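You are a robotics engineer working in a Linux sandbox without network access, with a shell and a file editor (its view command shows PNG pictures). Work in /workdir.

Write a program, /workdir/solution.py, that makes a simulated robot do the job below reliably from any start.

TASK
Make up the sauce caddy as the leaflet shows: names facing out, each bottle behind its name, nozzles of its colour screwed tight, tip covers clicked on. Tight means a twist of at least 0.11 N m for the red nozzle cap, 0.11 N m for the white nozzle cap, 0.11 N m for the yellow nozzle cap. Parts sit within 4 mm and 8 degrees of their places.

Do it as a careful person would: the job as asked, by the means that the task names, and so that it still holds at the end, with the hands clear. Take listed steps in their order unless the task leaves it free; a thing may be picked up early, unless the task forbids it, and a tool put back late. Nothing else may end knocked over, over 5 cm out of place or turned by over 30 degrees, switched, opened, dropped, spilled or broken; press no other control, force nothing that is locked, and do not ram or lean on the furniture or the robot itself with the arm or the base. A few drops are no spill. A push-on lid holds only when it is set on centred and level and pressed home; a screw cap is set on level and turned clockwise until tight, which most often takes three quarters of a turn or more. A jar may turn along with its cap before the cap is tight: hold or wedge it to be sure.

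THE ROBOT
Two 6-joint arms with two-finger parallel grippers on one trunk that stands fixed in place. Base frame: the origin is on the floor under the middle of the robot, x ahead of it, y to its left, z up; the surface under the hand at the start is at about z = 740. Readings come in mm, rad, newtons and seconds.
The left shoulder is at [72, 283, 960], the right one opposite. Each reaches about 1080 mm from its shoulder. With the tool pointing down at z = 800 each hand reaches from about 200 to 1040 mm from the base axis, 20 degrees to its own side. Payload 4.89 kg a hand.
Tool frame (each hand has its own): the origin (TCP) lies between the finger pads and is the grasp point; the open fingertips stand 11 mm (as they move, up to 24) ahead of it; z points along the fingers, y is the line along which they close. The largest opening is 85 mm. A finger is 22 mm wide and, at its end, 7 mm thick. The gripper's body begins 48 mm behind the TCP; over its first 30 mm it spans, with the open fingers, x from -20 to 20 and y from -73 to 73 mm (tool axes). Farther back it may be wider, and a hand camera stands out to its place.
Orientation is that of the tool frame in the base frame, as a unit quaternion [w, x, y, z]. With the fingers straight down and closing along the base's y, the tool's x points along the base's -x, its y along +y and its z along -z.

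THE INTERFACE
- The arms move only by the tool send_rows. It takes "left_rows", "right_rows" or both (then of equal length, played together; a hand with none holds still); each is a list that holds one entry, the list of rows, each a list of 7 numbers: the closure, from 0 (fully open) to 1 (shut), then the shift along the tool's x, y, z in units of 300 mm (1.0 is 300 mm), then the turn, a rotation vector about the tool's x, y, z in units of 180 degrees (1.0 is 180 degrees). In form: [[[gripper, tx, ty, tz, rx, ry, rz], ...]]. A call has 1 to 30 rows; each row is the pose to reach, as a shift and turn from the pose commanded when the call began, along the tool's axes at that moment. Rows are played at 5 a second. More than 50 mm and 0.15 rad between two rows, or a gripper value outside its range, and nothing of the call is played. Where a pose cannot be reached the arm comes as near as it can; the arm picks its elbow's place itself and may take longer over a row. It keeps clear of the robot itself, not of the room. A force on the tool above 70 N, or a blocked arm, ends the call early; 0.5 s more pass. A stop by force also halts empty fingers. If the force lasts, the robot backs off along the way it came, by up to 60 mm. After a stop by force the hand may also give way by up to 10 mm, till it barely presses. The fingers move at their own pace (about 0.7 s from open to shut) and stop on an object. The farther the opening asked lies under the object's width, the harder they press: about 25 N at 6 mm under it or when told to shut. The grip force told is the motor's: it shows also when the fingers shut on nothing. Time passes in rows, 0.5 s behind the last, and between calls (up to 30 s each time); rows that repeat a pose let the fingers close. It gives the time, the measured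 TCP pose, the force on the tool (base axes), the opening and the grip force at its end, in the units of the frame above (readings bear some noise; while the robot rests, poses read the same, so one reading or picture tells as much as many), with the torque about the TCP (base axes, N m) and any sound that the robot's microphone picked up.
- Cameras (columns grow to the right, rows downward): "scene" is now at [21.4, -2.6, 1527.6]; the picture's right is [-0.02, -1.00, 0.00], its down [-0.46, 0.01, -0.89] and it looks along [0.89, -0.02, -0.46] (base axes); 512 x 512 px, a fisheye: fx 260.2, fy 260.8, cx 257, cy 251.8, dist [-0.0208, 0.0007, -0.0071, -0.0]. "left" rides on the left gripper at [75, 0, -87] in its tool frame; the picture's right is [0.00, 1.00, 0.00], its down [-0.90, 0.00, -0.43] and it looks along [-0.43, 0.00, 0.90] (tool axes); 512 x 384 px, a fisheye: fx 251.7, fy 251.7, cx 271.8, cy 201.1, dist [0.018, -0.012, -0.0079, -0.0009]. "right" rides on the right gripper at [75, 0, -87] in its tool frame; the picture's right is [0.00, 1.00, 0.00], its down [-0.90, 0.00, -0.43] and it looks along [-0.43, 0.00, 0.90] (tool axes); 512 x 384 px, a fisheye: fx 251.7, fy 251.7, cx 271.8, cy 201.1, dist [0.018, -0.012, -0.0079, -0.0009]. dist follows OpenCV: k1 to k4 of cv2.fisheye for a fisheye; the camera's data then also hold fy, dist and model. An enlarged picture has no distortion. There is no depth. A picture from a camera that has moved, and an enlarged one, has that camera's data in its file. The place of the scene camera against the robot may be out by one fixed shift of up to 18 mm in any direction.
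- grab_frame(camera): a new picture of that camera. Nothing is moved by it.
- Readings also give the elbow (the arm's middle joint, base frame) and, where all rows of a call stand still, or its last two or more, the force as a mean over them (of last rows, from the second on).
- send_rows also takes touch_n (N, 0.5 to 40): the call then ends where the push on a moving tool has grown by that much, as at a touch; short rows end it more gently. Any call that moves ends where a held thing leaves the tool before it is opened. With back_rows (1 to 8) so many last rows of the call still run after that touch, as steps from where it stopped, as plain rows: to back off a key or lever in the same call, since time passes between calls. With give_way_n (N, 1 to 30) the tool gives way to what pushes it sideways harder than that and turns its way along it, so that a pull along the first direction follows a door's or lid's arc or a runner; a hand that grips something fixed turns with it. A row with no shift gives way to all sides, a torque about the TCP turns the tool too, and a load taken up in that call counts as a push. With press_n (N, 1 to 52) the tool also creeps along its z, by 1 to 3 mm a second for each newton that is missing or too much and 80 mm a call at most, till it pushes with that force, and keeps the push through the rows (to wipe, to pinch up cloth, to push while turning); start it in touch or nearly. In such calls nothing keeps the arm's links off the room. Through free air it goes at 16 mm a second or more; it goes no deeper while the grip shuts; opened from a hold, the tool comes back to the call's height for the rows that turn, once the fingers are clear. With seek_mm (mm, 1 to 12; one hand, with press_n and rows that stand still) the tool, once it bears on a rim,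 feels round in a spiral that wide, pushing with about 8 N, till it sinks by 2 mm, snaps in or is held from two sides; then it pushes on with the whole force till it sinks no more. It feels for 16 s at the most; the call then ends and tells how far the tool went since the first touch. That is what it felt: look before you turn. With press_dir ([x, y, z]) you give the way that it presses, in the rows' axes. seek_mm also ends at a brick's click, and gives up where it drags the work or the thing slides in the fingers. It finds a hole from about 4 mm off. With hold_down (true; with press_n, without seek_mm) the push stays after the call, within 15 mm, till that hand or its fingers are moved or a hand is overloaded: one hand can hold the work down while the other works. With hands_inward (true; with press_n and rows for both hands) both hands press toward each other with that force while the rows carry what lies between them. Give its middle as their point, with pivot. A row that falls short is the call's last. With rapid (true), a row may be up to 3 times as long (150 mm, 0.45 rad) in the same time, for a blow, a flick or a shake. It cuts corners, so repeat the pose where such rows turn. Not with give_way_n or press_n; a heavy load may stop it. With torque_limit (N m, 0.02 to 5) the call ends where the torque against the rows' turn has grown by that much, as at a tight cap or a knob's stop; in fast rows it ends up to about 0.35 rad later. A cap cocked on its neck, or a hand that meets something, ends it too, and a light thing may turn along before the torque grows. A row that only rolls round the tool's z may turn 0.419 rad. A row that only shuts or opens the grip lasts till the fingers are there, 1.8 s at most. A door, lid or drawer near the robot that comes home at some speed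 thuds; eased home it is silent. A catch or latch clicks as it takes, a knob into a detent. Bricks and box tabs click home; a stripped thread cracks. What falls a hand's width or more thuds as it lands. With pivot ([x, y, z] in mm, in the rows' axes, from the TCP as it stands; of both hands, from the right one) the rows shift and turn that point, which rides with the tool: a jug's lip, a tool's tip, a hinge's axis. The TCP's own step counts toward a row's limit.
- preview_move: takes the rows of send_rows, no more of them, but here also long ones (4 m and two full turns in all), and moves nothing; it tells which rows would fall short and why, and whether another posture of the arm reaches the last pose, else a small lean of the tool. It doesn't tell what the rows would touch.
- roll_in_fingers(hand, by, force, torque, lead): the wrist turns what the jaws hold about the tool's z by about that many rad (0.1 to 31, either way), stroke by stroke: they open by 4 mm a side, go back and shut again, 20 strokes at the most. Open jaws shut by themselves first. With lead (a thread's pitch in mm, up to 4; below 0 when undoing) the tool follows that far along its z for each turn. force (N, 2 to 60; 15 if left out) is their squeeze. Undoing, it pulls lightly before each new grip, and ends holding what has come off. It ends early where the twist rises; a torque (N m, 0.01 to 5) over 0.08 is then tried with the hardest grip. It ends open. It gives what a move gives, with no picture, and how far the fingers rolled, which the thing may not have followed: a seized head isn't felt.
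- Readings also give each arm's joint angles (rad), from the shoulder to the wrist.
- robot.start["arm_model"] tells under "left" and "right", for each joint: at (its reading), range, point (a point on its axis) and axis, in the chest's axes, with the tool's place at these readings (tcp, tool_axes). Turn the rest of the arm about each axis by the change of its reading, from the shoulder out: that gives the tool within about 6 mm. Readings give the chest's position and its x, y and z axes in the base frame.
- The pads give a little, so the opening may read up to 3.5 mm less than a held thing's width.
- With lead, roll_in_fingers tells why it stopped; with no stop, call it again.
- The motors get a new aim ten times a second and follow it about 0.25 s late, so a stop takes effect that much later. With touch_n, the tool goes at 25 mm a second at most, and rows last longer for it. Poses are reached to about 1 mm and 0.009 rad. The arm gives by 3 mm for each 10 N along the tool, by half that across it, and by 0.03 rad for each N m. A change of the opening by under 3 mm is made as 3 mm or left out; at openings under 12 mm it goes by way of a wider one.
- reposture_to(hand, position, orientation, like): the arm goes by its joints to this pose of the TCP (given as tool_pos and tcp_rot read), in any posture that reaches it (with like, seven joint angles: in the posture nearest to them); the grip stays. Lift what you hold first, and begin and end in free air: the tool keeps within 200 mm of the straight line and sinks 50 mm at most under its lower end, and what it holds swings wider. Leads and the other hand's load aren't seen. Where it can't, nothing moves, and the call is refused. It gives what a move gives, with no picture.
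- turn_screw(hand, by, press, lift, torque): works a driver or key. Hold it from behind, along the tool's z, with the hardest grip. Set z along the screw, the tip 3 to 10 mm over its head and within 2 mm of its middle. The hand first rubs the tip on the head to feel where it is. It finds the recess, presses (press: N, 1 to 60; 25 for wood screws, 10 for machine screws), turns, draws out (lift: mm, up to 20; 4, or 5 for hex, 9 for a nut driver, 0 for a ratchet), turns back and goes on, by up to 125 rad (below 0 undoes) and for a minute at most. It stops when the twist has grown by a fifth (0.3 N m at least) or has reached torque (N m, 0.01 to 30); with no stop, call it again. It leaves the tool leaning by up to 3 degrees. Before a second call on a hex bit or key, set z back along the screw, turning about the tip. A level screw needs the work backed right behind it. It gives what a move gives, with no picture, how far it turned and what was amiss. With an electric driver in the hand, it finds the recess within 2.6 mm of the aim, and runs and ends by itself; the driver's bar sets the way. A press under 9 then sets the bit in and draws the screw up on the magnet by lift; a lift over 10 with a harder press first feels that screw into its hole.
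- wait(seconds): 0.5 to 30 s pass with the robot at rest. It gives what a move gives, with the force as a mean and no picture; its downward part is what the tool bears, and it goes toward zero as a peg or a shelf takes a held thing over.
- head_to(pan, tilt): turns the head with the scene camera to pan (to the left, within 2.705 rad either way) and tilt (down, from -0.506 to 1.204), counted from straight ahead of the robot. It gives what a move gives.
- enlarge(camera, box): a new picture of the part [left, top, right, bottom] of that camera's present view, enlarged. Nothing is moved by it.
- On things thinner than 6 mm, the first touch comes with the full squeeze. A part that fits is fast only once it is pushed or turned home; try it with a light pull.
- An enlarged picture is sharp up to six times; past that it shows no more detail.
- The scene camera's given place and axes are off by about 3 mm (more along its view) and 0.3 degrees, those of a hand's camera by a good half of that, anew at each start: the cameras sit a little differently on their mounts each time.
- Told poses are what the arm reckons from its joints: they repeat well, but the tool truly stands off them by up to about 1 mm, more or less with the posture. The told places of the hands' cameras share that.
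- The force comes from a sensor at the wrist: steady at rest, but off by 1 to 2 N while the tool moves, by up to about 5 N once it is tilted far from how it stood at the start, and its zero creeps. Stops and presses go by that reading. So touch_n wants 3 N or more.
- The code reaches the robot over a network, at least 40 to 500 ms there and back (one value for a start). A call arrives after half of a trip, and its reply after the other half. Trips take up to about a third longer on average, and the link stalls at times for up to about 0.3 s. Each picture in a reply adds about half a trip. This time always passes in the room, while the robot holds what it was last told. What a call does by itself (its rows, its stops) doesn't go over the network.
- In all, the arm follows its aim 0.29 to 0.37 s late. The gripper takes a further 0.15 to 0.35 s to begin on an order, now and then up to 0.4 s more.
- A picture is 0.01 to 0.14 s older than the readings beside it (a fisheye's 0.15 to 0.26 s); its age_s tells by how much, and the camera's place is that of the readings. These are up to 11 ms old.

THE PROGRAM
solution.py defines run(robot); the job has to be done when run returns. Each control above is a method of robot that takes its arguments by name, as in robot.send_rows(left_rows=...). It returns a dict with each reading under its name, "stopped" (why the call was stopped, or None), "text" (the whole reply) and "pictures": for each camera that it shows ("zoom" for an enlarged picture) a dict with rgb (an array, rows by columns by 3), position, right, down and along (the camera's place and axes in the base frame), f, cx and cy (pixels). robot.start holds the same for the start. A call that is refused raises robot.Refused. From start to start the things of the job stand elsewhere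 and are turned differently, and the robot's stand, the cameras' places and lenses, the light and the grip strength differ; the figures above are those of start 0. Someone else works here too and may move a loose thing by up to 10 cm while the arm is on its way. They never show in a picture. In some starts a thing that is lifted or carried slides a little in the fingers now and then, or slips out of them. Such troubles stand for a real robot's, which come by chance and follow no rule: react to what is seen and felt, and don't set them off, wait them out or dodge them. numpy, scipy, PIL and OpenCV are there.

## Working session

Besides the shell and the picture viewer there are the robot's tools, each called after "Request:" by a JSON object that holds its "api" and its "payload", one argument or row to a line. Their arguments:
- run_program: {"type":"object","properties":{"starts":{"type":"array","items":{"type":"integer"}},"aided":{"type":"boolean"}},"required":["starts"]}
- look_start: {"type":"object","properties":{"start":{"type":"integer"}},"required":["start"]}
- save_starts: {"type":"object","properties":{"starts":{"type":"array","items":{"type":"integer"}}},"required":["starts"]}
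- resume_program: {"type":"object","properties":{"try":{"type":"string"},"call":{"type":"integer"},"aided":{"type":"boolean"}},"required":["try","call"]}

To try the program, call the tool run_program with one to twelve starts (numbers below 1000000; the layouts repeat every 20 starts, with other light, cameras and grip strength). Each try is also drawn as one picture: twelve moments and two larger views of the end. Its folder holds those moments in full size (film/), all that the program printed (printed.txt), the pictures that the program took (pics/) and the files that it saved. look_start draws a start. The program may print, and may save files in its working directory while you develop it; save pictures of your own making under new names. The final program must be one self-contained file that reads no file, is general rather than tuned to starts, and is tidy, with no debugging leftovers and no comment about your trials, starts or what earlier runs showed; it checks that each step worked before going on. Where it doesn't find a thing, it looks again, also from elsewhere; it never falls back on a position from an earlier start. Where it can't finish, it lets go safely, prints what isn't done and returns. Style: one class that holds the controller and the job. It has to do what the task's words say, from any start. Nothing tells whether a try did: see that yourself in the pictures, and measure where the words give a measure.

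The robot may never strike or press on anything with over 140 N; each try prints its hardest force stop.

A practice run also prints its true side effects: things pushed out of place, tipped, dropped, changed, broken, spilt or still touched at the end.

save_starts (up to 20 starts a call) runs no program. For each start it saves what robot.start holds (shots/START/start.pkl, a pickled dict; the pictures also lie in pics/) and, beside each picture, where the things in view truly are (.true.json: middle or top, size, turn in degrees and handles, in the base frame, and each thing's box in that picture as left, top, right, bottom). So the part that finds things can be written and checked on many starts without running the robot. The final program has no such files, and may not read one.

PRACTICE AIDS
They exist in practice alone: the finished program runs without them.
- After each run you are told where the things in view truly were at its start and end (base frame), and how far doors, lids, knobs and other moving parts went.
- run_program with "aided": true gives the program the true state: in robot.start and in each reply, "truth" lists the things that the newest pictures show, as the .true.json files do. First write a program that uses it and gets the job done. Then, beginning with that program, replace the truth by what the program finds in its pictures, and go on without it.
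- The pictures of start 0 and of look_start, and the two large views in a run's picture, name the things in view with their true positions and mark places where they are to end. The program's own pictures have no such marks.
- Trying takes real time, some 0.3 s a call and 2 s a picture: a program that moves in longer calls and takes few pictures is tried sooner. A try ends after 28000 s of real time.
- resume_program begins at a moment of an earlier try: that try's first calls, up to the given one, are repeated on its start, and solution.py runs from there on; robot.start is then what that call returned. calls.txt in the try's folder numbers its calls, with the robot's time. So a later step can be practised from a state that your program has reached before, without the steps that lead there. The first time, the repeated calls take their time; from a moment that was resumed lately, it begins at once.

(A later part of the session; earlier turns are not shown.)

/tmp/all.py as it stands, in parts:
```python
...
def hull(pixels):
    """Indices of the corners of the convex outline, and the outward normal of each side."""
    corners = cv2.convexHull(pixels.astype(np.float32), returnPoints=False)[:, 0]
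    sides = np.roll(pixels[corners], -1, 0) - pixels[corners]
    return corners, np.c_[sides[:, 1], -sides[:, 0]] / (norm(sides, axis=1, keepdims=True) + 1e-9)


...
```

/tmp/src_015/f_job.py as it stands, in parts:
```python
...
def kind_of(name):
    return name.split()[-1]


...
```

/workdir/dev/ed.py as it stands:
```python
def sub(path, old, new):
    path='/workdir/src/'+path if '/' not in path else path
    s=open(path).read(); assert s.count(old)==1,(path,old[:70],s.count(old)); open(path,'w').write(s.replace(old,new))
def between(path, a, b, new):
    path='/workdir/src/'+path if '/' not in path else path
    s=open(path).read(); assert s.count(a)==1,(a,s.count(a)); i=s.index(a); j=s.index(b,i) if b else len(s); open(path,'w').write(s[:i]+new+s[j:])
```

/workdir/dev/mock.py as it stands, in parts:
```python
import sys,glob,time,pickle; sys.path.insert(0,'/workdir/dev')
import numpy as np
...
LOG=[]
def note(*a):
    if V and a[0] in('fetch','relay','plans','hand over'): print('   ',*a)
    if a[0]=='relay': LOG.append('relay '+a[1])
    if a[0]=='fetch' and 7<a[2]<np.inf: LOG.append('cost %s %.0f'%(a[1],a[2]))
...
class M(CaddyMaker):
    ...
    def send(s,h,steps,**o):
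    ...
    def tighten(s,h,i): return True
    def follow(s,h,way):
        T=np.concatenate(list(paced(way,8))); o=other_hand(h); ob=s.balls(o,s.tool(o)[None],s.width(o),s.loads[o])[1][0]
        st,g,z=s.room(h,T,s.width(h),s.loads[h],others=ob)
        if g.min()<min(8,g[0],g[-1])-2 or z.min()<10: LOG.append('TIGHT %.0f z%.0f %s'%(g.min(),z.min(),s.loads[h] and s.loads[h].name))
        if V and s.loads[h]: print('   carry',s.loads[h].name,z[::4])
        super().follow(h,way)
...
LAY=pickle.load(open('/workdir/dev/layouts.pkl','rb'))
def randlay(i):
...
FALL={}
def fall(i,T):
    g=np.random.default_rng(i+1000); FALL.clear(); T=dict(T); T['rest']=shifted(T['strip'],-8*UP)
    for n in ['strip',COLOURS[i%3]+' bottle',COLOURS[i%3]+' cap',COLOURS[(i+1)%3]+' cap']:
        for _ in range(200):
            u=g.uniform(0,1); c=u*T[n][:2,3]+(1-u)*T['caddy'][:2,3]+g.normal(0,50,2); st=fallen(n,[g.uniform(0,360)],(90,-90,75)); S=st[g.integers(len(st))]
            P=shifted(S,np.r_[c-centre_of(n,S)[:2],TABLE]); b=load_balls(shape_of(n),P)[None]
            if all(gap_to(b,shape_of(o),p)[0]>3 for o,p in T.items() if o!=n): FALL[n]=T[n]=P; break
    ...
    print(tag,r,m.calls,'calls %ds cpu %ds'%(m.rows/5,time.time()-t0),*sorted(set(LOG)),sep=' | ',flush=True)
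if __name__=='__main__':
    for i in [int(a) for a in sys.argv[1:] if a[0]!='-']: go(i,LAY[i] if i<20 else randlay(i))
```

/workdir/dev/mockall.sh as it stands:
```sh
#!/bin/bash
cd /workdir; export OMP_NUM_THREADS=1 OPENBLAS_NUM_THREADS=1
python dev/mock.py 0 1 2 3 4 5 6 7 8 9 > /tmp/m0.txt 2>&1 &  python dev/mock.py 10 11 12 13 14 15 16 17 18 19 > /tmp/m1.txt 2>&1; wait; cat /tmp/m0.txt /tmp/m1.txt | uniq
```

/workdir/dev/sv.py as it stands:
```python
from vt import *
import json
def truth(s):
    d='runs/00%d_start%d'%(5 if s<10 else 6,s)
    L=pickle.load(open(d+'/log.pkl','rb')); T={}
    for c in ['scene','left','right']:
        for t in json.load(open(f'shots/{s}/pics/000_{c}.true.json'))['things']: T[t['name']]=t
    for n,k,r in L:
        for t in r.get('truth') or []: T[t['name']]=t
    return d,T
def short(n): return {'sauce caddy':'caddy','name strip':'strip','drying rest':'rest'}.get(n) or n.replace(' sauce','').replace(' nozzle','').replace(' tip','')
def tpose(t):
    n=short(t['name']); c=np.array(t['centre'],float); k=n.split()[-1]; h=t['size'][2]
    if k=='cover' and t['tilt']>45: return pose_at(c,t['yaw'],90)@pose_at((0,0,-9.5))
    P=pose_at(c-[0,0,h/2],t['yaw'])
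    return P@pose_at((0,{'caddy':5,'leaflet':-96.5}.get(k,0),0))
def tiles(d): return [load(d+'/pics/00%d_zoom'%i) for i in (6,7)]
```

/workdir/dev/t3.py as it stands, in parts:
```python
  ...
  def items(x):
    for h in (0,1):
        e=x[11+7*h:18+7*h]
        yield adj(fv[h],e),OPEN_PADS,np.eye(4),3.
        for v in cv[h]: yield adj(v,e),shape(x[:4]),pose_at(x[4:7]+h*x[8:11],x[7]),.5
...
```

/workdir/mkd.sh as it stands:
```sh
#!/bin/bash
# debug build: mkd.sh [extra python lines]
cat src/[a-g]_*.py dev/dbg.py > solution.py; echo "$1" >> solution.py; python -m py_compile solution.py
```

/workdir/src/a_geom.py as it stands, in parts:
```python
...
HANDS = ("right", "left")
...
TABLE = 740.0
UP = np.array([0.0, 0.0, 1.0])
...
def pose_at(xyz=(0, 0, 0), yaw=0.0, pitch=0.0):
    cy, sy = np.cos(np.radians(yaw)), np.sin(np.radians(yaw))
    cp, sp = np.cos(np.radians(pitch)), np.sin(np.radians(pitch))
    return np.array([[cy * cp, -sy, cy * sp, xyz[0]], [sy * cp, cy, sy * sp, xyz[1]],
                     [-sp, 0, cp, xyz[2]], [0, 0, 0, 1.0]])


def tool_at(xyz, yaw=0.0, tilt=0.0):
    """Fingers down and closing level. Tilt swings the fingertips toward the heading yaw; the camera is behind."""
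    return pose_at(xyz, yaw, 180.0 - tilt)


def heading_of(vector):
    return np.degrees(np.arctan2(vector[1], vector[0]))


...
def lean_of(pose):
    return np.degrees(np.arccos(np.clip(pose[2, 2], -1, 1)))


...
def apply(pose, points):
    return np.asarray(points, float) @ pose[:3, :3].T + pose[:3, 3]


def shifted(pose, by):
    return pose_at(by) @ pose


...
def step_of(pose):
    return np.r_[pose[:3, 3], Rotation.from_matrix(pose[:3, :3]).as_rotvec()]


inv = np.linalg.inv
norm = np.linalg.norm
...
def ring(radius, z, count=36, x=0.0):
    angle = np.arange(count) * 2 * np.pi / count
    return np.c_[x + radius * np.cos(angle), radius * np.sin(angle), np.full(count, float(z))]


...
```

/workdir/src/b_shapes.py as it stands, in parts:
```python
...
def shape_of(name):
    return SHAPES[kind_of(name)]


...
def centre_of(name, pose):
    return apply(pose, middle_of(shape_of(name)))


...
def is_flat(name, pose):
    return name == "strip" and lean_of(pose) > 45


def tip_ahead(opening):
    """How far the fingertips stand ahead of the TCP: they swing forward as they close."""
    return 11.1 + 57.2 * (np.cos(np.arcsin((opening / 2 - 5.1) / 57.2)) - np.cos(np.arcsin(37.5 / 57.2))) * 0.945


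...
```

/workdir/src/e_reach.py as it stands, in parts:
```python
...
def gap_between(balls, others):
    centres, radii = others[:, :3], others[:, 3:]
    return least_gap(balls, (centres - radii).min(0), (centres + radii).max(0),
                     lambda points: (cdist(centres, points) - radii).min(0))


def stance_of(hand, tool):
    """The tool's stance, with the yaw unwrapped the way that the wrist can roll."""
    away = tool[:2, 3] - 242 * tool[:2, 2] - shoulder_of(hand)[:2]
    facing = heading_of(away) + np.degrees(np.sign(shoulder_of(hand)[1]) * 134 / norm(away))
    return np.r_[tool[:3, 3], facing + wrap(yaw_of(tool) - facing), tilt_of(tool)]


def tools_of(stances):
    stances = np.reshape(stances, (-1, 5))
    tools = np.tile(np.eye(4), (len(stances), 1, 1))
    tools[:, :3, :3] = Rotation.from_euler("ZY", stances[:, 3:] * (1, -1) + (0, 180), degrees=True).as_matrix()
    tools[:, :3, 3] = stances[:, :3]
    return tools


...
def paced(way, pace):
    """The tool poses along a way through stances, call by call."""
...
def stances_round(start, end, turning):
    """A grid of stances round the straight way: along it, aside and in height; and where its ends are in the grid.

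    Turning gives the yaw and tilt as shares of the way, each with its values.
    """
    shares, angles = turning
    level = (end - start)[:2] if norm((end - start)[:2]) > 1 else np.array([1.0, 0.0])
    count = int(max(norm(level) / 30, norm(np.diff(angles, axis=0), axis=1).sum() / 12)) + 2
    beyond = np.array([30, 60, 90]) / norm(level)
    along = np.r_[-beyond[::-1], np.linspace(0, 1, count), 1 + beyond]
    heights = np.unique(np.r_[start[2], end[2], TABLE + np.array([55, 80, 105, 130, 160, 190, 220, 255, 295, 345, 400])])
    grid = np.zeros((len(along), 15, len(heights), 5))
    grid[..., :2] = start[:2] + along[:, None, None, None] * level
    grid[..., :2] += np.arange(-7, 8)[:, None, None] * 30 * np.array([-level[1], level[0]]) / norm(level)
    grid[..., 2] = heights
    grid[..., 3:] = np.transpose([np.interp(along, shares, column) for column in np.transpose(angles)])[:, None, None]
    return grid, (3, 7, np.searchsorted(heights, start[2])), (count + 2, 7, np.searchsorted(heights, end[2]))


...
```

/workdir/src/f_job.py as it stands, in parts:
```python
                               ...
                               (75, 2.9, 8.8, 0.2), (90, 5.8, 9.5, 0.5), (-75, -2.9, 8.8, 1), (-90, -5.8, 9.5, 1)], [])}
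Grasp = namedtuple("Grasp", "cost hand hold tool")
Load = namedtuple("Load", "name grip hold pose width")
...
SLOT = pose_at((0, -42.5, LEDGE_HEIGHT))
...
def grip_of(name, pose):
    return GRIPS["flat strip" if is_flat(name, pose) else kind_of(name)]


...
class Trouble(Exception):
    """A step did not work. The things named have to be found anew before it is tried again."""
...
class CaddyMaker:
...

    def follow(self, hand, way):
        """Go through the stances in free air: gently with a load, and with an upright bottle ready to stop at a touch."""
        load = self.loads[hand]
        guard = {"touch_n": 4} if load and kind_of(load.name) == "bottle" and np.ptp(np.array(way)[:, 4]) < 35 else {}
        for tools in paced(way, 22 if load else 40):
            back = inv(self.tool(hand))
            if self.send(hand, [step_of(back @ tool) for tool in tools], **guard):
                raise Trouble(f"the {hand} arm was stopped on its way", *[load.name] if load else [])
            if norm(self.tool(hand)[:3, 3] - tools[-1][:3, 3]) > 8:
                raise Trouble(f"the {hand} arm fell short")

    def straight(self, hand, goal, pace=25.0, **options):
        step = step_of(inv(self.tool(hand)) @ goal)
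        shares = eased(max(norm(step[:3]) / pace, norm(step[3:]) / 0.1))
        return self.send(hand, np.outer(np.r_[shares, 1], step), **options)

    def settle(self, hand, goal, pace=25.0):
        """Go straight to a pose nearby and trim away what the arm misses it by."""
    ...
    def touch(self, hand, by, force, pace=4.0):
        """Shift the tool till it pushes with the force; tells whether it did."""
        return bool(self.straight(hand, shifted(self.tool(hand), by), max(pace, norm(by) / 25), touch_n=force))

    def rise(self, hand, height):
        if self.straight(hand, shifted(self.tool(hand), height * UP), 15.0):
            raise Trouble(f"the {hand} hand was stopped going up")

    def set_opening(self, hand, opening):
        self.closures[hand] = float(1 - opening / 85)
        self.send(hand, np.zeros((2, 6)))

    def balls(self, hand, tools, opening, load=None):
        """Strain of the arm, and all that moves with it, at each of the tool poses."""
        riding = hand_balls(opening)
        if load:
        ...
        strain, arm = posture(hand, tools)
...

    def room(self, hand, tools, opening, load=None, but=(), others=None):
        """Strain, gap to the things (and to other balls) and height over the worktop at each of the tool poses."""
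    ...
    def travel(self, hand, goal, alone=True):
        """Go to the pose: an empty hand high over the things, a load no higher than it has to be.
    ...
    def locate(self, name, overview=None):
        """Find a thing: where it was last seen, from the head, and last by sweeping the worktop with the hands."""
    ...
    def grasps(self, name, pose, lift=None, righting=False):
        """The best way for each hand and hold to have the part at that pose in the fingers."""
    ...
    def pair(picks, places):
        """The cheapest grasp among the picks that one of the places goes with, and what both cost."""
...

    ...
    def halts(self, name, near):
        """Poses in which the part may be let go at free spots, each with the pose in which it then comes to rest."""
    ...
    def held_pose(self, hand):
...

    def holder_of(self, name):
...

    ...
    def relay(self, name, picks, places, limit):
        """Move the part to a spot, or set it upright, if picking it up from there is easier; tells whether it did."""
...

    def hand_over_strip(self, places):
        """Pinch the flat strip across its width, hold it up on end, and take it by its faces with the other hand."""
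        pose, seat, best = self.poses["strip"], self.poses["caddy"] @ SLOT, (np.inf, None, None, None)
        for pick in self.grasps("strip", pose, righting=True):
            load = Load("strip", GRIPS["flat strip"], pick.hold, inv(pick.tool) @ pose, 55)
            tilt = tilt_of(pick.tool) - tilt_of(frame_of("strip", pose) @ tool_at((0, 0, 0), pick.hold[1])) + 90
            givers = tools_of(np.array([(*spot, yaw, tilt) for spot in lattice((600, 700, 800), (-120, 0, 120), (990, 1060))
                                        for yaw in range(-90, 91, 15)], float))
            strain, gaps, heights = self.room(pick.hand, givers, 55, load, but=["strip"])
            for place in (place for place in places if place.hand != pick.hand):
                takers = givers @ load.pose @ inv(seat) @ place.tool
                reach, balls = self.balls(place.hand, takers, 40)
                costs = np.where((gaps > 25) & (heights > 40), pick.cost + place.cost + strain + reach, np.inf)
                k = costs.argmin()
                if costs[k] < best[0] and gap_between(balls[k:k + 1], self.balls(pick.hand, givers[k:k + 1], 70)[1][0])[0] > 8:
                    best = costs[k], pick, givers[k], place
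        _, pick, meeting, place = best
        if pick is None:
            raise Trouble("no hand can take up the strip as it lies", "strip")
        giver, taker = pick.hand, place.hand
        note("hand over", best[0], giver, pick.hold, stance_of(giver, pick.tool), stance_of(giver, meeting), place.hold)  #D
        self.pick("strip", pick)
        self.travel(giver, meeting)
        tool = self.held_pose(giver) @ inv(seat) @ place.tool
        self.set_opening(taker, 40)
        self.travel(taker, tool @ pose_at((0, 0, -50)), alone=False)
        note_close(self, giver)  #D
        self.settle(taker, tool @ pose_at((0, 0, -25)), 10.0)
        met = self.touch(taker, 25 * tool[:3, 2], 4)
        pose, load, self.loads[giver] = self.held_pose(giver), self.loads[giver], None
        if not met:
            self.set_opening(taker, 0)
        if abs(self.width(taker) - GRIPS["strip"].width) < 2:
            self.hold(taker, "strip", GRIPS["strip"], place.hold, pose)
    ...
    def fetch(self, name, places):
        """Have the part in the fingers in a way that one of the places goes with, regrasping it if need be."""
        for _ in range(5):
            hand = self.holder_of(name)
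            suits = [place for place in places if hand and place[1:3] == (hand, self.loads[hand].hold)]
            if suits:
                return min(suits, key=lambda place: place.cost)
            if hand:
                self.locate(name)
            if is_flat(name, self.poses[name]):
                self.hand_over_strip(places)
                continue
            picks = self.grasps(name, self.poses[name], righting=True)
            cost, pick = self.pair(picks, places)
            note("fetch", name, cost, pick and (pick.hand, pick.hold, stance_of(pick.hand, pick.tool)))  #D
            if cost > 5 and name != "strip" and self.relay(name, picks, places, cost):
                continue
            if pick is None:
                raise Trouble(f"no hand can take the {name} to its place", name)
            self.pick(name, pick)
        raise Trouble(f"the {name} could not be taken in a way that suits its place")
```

```bash
cd /workdir; cat > dev/plan.py <<'E'
import sys; sys.path.insert(0,'/workdir/dev'); sys.argv.append('-f')
import mock; from mock import *
def top(T,hi=()):
    im=np.full((400,600,3),150,np.uint8)
    for n,p in T.items():
        c={'red':(0,0,200),'white':(255,255,255),'yellow':(0,220,220),'caddy':(60,110,170),'strip':(30,30,30),'rest':(80,80,80)}.get(n.split()[0],(200,200,200))
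        for s in shape_of(n)['solids']:
            q=apply(p,s); px=np.c_[300-q[:,1]/2,400-(q[:,0]-330)/2]; cv2.fillConvexPoly(im,np.int32(px[hull(px)[0]]),c)
    return im
if __name__=='__main__':
    ims=[]
    for i in [int(a) for a in sys.argv[1:] if a[0]!='-']:
        T=LAY[i] if i<20 else randlay(i); fall(i,T); T=dict(T); T['rest']=shifted(T['strip'],-8*UP); T.update(FALL); ims.append(top(T)); cv2.putText(ims[-1],str(i),(5,20),0,.7,(0,0,0),2)
    cv2.imwrite('/workdir/v/m.png',np.hstack(ims))
E
python dev/plan.py 2 5 7
```

```text
(no output)
```

View /workdir/v/m.png

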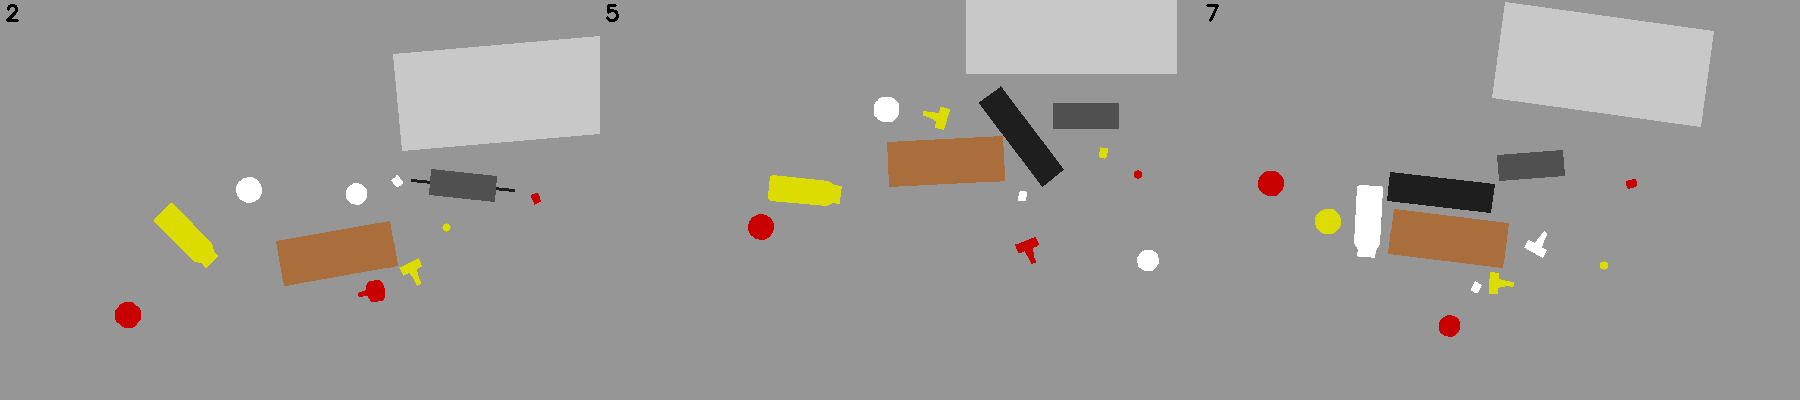

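```bash
cd /workdir; cat > /tmp/e.py <<'E'
import sys; sys.path.insert(0,'/workdir/dev')
from ed import *
sub('f_job.py','''    def hand_over_strip(self, places):
        """Pinch the flat strip across its width, hold it up on end, and take it by its faces with the other hand."""
        pose, seat, best = self.poses["strip"], self.poses["caddy"] @ SLOT, (np.inf, None, None, None)
        for pick in self.grasps("strip", pose, righting=True):
''','''    def draw_out(self, name):
        """Draw a part that no hold fits where it lies into the open: a small one pinched anyhow, a long one pressed."""
        pose, small = self.poses[name], kind_of(name) in ("cap", "cover")
        centre, grip = centre_of(name, pose), grip_of(name, pose)
        opening = grip.opening if small else 28
        tips = (*centre[:2], TABLE + 6) if small else centre + (2 if name == "strip" else 21) * UP
        yaws = range(0, 360, 15) if small else heading_of(pose[:3, 0 if name == "strip" else 2]) + np.array([0, 180])
        tools = np.array([tool_at(tips, yaw, tilt) @ pose_at((0, 0, -tip_ahead(opening))) for yaw in yaws for tilt in (0, 15, 30)])
        best = np.inf, None, None, None
        for hand in HANDS:
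            costs = self.costs(hand, tools, opening, 45 * UP, but=[name]) + np.resize((0, 0.5, 1), len(tools))
            tool = tools[costs.argmin()]
            load = Load(name, grip, None, inv(tool) @ pose, 0)
            for by in ring(55, 0, 16):
                way = np.array([shifted(tool, share * by) for share in np.linspace(0, 1, 6)])
                strain, gaps, _ = self.room(hand, way, opening, load, but=[name])
                cost = costs.min() + strain.max() - gaps.mean() / 4 + norm((centre + by)[:2] - (650, 0)) / 60
                if cost < best[0] and gaps.min() > min(2, gaps[0]) - 1:
                    best = cost, hand, tool, by
        _, hand, tool, by = best
        if hand is None:
            raise Trouble(f"no hand can get at the {name}", name)
        note("draw out", name, hand, stance_of(hand, tool), by)  #D
        self.set_opening(hand, opening)
        self.travel(hand, shifted(tool, 45 * UP))
        self.settle(hand, shifted(tool, 14 * UP), 15.0)
        self.touch(hand, (-14 if small else -22) * UP, 4)
        if small:
            self.set_opening(hand, 0)
        self.straight(hand, shifted(self.tool(hand), by), 5.0)
        self.poses[name] = shifted(pose, by)
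        self.dropped.add(name)
        self.set_opening(hand, opening)
        self.rise(hand, 45)
        self.locate(name)

    def plan_hand_over(self, places):
        """How to pinch the flat strip, where to hold it up on end, and the place that the other hand's hold goes with."""
        pose, seat, best = self.poses["strip"], self.poses["caddy"] @ SLOT, (np.inf, None, None, None)
        for pick in self.grasps("strip", pose, righting=True):
''')
between('f_job.py','''        _, pick, meeting, place = best''','''        self.set_opening(taker, 40)
        self.travel''','''        return best[1:]

    def hand_over_strip(self, pick, meeting, place):
        """Pinch the flat strip across its width, hold it up on end, and take it by its faces with the other hand."""
        giver, taker = pick.hand, place.hand
        note("hand over", giver, pick.hold, stance_of(giver, pick.tool), stance_of(giver, meeting), place.hold)  #D
        self.pick("strip", pick)
        self.travel(giver, shifted(pick.tool, 90 * UP))
        self.travel(giver, meeting)
        tool = self.held_pose(giver) @ inv(self.poses["caddy"] @ SLOT) @ place.tool
''')
between('f_job.py','''        for _ in range(5):
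            hand = self.holder_of(name)''','''        raise Trouble(f"the {name} could not be taken''','''        for _ in range(7):
            hand = self.holder_of(name)
            suits = [place for place in places if hand and place[1:3] == (hand, self.loads[hand].hold)]
            if suits:
                return min(suits, key=lambda place: place.cost)
            if hand:
                self.locate(name)
            if is_flat(name, self.poses[name]):
                plan = self.plan_hand_over(places)
                if plan[0]:
                    self.hand_over_strip(*plan)
                    continue
            picks = self.grasps(name, self.poses[name], righting=True)
            cost, pick = (np.inf, None) if is_flat(name, self.poses[name]) else self.pair(picks, places)
            note("fetch", name, cost, pick and (pick.hand, pick.hold, stance_of(pick.hand, pick.tool)))  #D
            if cost > 5 and name != "strip" and self.relay(name, picks, places, cost):
                continue
            if pick:
                self.pick(name, pick)
            else:
                self.draw_out(name)
''')
sub('f_job.py','''        for _ in range(7):
            hand = self.holder_of(name)''','''        if not places:
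            raise Trouble(f"no hand reaches the place of the {name}", "caddy")
        for _ in range(7):
            hand = self.holder_of(name)''')
sub('e_reach.py','.sum() / 12)) + 2','.sum() / 9)) + 2')
m='/workdir/dev/mock.py'
sub(m,"'hand over')","'hand over','draw out')")
sub(m,"    if a[0]=='relay':","    if a[0]=='draw out': LOG.append('draw '+a[1])\n    if a[0]=='relay':")
sub(m,"if a[0]=='relay': LOG","if a[0]=='relay' and '-f' not in sys.argv: LOG")
E
python /tmp/e.py; sed -i 's/ 8 9 >/ 8 9 $@ >/; s/ 18 19 >/ 18 19 $@ >/' dev/mockall.sh; dev/mockall.sh -f | cut -c1-200
```

```text
0 | ok | 274 | calls 505s cpu 10s
1 | ok | 294 | calls 536s cpu 8s
2 | ok | 275 | calls 518s cpu 14s | draw red cap
3 | ok | 289 | calls 535s cpu 17s
4 | ok | 280 | calls 544s cpu 9s
5 | ok | 317 | calls 585s cpu 18s | OUT:follow | cost yellow bottle 8 | draw yellow cap
6 | ok | 293 | calls 538s cpu 10s
Trouble: the strip could not be taken in a way that suits its place.
7 | FAIL caddy [657.96 102.39] -97 | 455 | calls 808s cpu 12s | draw strip
8 | ok | 301 | calls 530s cpu 21s | TIGHT 20 z-18 strip | TIGHT 40 z-23 None
9 | ok | 266 | calls 474s cpu 16s
Trouble: the white bottle could not be taken in a way that suits its place.
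10 | FAIL caddy [755.   -55.91] -89 | 484 | calls 724s cpu 32s | draw white bottle
11 | ok | 284 | calls 508s cpu 10s
Trouble: no hand can get at the red bottle.
12 | FAIL caddy [619.56  42.02] 175 | 49 | calls 94s cpu 7s | NOVIEW red bottle | TIGHT 17 z3 strip | TIGHT 40 z0 None
13 | ok | 277 | calls 525s cpu 12s
Trouble: no hand can get at the yellow bottle.
14 | FAIL caddy [ 768.46 -126.78] -163 | 76 | calls 148s cpu 4s | NOVIEW yellow bottle
15 | ok | 279 | calls 526s cpu 5s | TIGHT 15 z2 strip | TIGHT 40 z0 None
16 | ok | 314 | calls 553s cpu 24s | draw yellow cap
Trouble: no hand can get at the strip.
17 | FAIL caddy [826.97 -69.48] -84 | 20 | calls 41s cpu 1s | NOVIEW strip
Trouble: no hand can get at the strip.
18 | FAIL caddy [807.99 -12.35] -94 | 19 | calls 38s cpu 1s | NOVIEW strip
Trouble: the yellow cap could not be taken in a way that suits its place.
19 | FAIL caddy [636.29  -7.17] -15 | 674 | calls 953s cpu 182s | draw yellow cap
```

```bash
cd /workdir; sed -i "s#np.hstack(ims))#np.vstack([np.hstack((ims+[ims[0]*0]*3)[k:k+3]) for k in range(0,len(ims),3)]))#" dev/plan.py; python dev/plan.py 10 12 14 17 18 19; python dev/mock.py 7 10 8 -f -v | grep "draw\|hand over" | awk 'NR<=4 || (NR>49 && NR<54) || /hand over/' | cut -c1-170
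```

```text
    draw out strip left [744.98 118.21 767.68 -96.6    0.  ] [ -0. -55.   0.]
    draw out strip left [744.98  63.21 767.68 -96.6    0.  ] [ 0. 55.  0.]
    draw out strip left [744.98 118.21 767.68 -96.6    0.  ] [ -0. -55.   0.]
    draw out strip left [744.98  63.21 767.68 -96.6    0.  ] [ 0. 55.  0.]
7 | FAIL caddy [657.96 102.39] -97 | 455 | calls 808s cpu 17s | draw strip
    draw out white bottle left [866.19  88.27 809.68 -21.92   0.  ] [ 0. 55.  0.]
    draw out white bottle left [866.19 143.27 809.68 -21.92   0.  ] [-21.05 -50.81   0.  ]
    draw out white bottle left [845.14  92.46 809.68 -21.92   0.  ] [21.05 50.81  0.  ]
    hand over right (3, 180) [ 779.99 -239.5   760.32 -105.64    0.  ] [600.   0. 990.  45.  90.] (0, 180)
```

View /workdir/v/m.png

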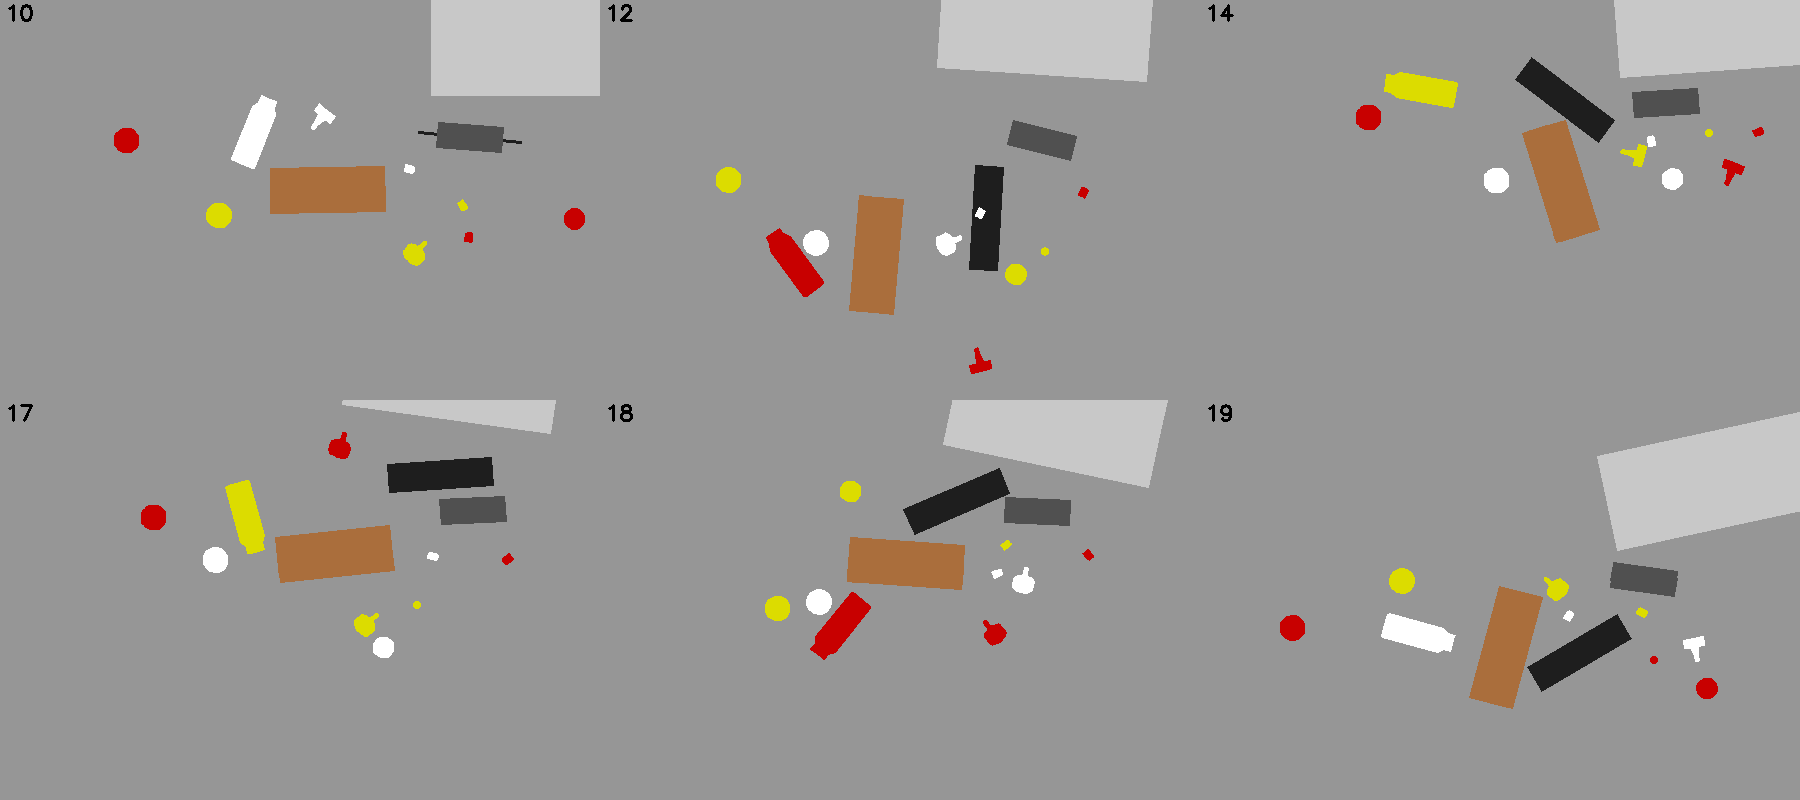

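```bash
cd /workdir; cat > /tmp/e.py <<'E'
import sys; sys.path.insert(0,'/workdir/dev')
from ed import *
between('f_job.py','    def draw_out','    def plan_hand_over','''    def shunts(self, name):
        """Ways to slide a part over the worktop, pinched anyhow or under the fingertips: cost, hand, opening and stances."""
        pose, kind = self.poses[name], kind_of(name)
        centre, axis = centre_of(name, pose), pose[:3, 0 if kind == "strip" else 2]
        points = [centre + along * axis for along in {"strip": (0, -70, 70), "bottle": (-10, -45, 25)}.get(kind, (0,))]
        yaws = heading_of(axis) + np.arange(0, 360, 180 if kind == "bottle" else 20)
        for opening, rise, pinch in SHUNTS[kind]:
            tools = np.array([tool_at(point + rise * UP, yaw, tilt) @ pose_at((0, 0, -tip_ahead(opening)))
                              for point in points for yaw in yaws for tilt in (0, 15, 30, 42)])
            for hand in HANDS:
                costs = self.costs(hand, tools, opening, 45 * UP, but=[name]) + np.resize((0, 0.5, 1, 1.5), len(tools))
                if np.isinf(costs.min()):
                    continue
                tool = tools[costs.argmin()]
                load, start = Load(name, None, None, inv(tool) @ pose, 0), stance_of(hand, tool)
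                for by, turn in itertools.product(np.vstack([ring(far, 0, 12) for far in (35, 75, 130)]),
                                                  (0, 50, -50, 100, -100, 150, -150) if pinch else (0,)):
                    way = np.linspace(start, start + (*by, turn, 0), 9)
                    strain, gaps, _ = self.room(hand, tools_of(way), opening, load, but=[name])
                    if np.isfinite(strain.max()) and gaps.min() > min(2, gaps[0]) - 1:
                        cost = costs.min() + strain[-1] - gaps[-1] / 5 + norm(way[-1, :2] - (650, 0)) / 50 + abs(turn) / 100
                        yield cost + norm(by) / 100 + 3 * (not pinch), hand, opening, pinch, way

    def shunt(self, name, places):
        """Slide a part that no hold suits as it lies to a spot, and a heading, where one does."""
        pose = self.poses[name]
        wanted = places + [stop for halt, _ in self.halts(name, pose[:3, 3])[:20] for stop in self.grasps(name, halt, righting=True)]
        options = sorted(self.shunts(name), key=lambda option: option[0])
        if not options:
            raise Trouble(f"no hand can get at the {name}", name)

        def outcome(way):
            first, last = tools_of(way[[0, -1]])
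            return last @ inv(first) @ pose

        helpful = (each for each in options[:150] if self.pair(self.grasps(name, outcome(each[-1]), righting=True), wanted)[0] < 12)
        _, hand, opening, pinch, way = next(helpful, options[0])
        note("shunt", name, hand, opening, way[0], way[-1] - way[0])  #D
        tool = tools_of(way[0])[0]
        self.set_opening(hand, opening)
        self.travel(hand, shifted(tool, 45 * UP))
        self.settle(hand, shifted(tool, 14 * UP), 15.0)
        self.touch(hand, (-14 if pinch else -22) * UP, 4)
        if pinch:
            self.set_opening(hand, 0)
        way[:, 2] = self.tool(hand)[2, 3] + pinch
        self.poses[name] = outcome(way)
        self.dropped.add(name)
        self.follow(hand, way, pace=8)
        self.set_opening(hand, opening)
        self.rise(hand, 45)
        self.locate(name)

''')
sub('f_job.py','self.draw_out(name)','self.shunt(name, places)')
sub('f_job.py','''Grasp = namedtuple(''','''# How a lying part is slid about: the opening, how far the fingertips are over its middle, and whether they pinch it.
SHUNTS = {"strip": [(14, 3, False)], "bottle": [(64, -10, True), (28, 21, False)],
          "cap": [(62, -12, True)], "cover": [(30, -2, True), (6, 7, False)]}
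Grasp = namedtuple(''')
sub('f_job.py','def follow(self, hand, way):','def follow(self, hand, way, pace=40):')
sub('f_job.py','paced(way, 22 if load else 40)','paced(way, 22 if load else pace)')
sub('f_job.py','''                reach, balls = self.balls(place.hand, takers, 40)
                costs = np.where((gaps > 25) & (heights > 40), pick.cost + place.cost + strain + reach, np.inf)
                k = costs.argmin()
                if costs[k] < best[0] and gap_between(balls[k:k + 1], self.balls(pick.hand, givers[k:k + 1], 70)[1][0])[0] > 8:
''','''                reach, *spare = self.room(place.hand, takers, 40, but=["strip"])
                costs = np.where(np.min([gaps, heights, *spare], 0) > 25, pick.cost + place.cost + strain + reach, np.inf)
                k = costs.argmin()
                giving, taking = self.balls(pick.hand, givers[k:k + 1], 70)[1], self.balls(place.hand, takers[k:k + 1], 40)[1]
                if costs[k] < best[0] and gap_between(taking, giving[0])[0] > 8:
''')
sub('f_job.py','(-120, 0, 120), (990, 1060))','(-120, 0, 120), (970, 1030, 1090))')
m='/workdir/dev/mock.py'
s=open(m).read().replace("'draw out'","'shunt'").replace("def follow(s,h,way):","def follow(s,h,way,pace=40):\n        if pace<10: return super().follow(h,way,pace)"); open(m,'w').write(s)
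E
python /tmp/e.py; dev/mockall.sh -f | cut -c1-200
```

```text
0 | ok | 274 | calls 505s cpu 14s
1 | ok | 294 | calls 536s cpu 10s
2 | ok | 275 | calls 517s cpu 18s | draw red cap
3 | ok | 289 | calls 534s cpu 21s
4 | ok | 280 | calls 545s cpu 12s
Trouble: the right arm has no free way.
5 | ok | 295 | calls 548s cpu 23s | OUT:rise | cost yellow bottle 8 | draw yellow cap
6 | ok | 294 | calls 540s cpu 14s
7 | ok | 310 | calls 581s cpu 25s | draw strip | draw white bottle | draw yellow cap
8 | ok | 301 | calls 530s cpu 25s
9 | ok | 266 | calls 474s cpu 19s
10 | ok | 286 | calls 510s cpu 16s | draw white bottle
11 | ok | 284 | calls 508s cpu 11s
12 | ok | 298 | calls 540s cpu 23s | draw red bottle
13 | ok | 277 | calls 526s cpu 14s
Trouble: no hand can get at the yellow bottle.
14 | FAIL caddy [ 768.46 -126.78] -163 | 76 | calls 148s cpu 8s | NOVIEW yellow bottle
15 | ok | 279 | calls 526s cpu 8s
16 | ok | 294 | calls 529s cpu 27s | draw yellow cap
Trouble: no hand can get at the red cap.
17 | FAIL caddy [826.97 -69.48] -84 | 121 | calls 217s cpu 22s | NOVIEW red cap | draw strip
18 | ok | 325 | calls 595s cpu 23s | draw red cap | draw strip
19 | ok | 289 | calls 555s cpu 20s | draw yellow cap
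```

```bash
cd /workdir; cat > dev/drop.py <<'E'
# practice only: let parts go on the way
_follow=CaddyMaker.follow
def _dropping(s,hand,way,pace=40):
    load=s.loads[hand]; way=np.array(way)
    if not hasattr(s,'rng'): s.rng=np.random.default_rng(int(abs(s.robot.start['left_tool_pos'][0])*10)+SEED); s.todo=list(DROPS)
    if load and load.name in s.todo and norm((way[-1]-way[0])[:3])>60 and lean_of(s.held_pose(hand))<20:
        s.todo.remove(load.name); k=max(2,int(len(way)*s.rng.uniform(0.15,0.6 if 'bottle' in load.name else 1.0)))
        calls=list(paced(way[:k+1],22))
        for i,tools in enumerate(calls):
            back=inv(s.tool(hand)); steps=[step_of(back@t) for t in tools]
            if i==len(calls)-1 and 'bottle' not in load.name:
                steps=steps[:max(2,len(steps)-2)]
                rows=[[1.0 if j<len(steps)-4 else float(1-(load.width+10)/85),*(x[:3]/300).tolist(),*(x[3:]/np.pi).tolist()] for j,x in enumerate(steps)]
                s.state=s.robot.send_rows(**{hand+'_rows':[rows]})
            else: s.send(hand,steps)
        if 'bottle' in load.name:
            s.straight(hand,s.tool(hand)@pose_at(pitch=s.rng.choice([-35,35]))); s.touch(hand,-70*UP,3)
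            s.loads[hand]=None; s.set_opening(hand,80); s.rise(hand,60); s.loads[hand]=load; s.closures[hand]=1.
        note('DROPPED',load.name,s.tool(hand)[:3,3])
        s.send(hand,np.zeros((2,6)))
    _follow(s,hand,way,pace)
CaddyMaker.follow=_dropping
E
./mkd.sh "$(cat dev/drop.py)
DROPS=['strip','red bottle','red cap','white cap','yellow cover']; SEED=0; CLOSE=1"
```

```text
(no output)
```

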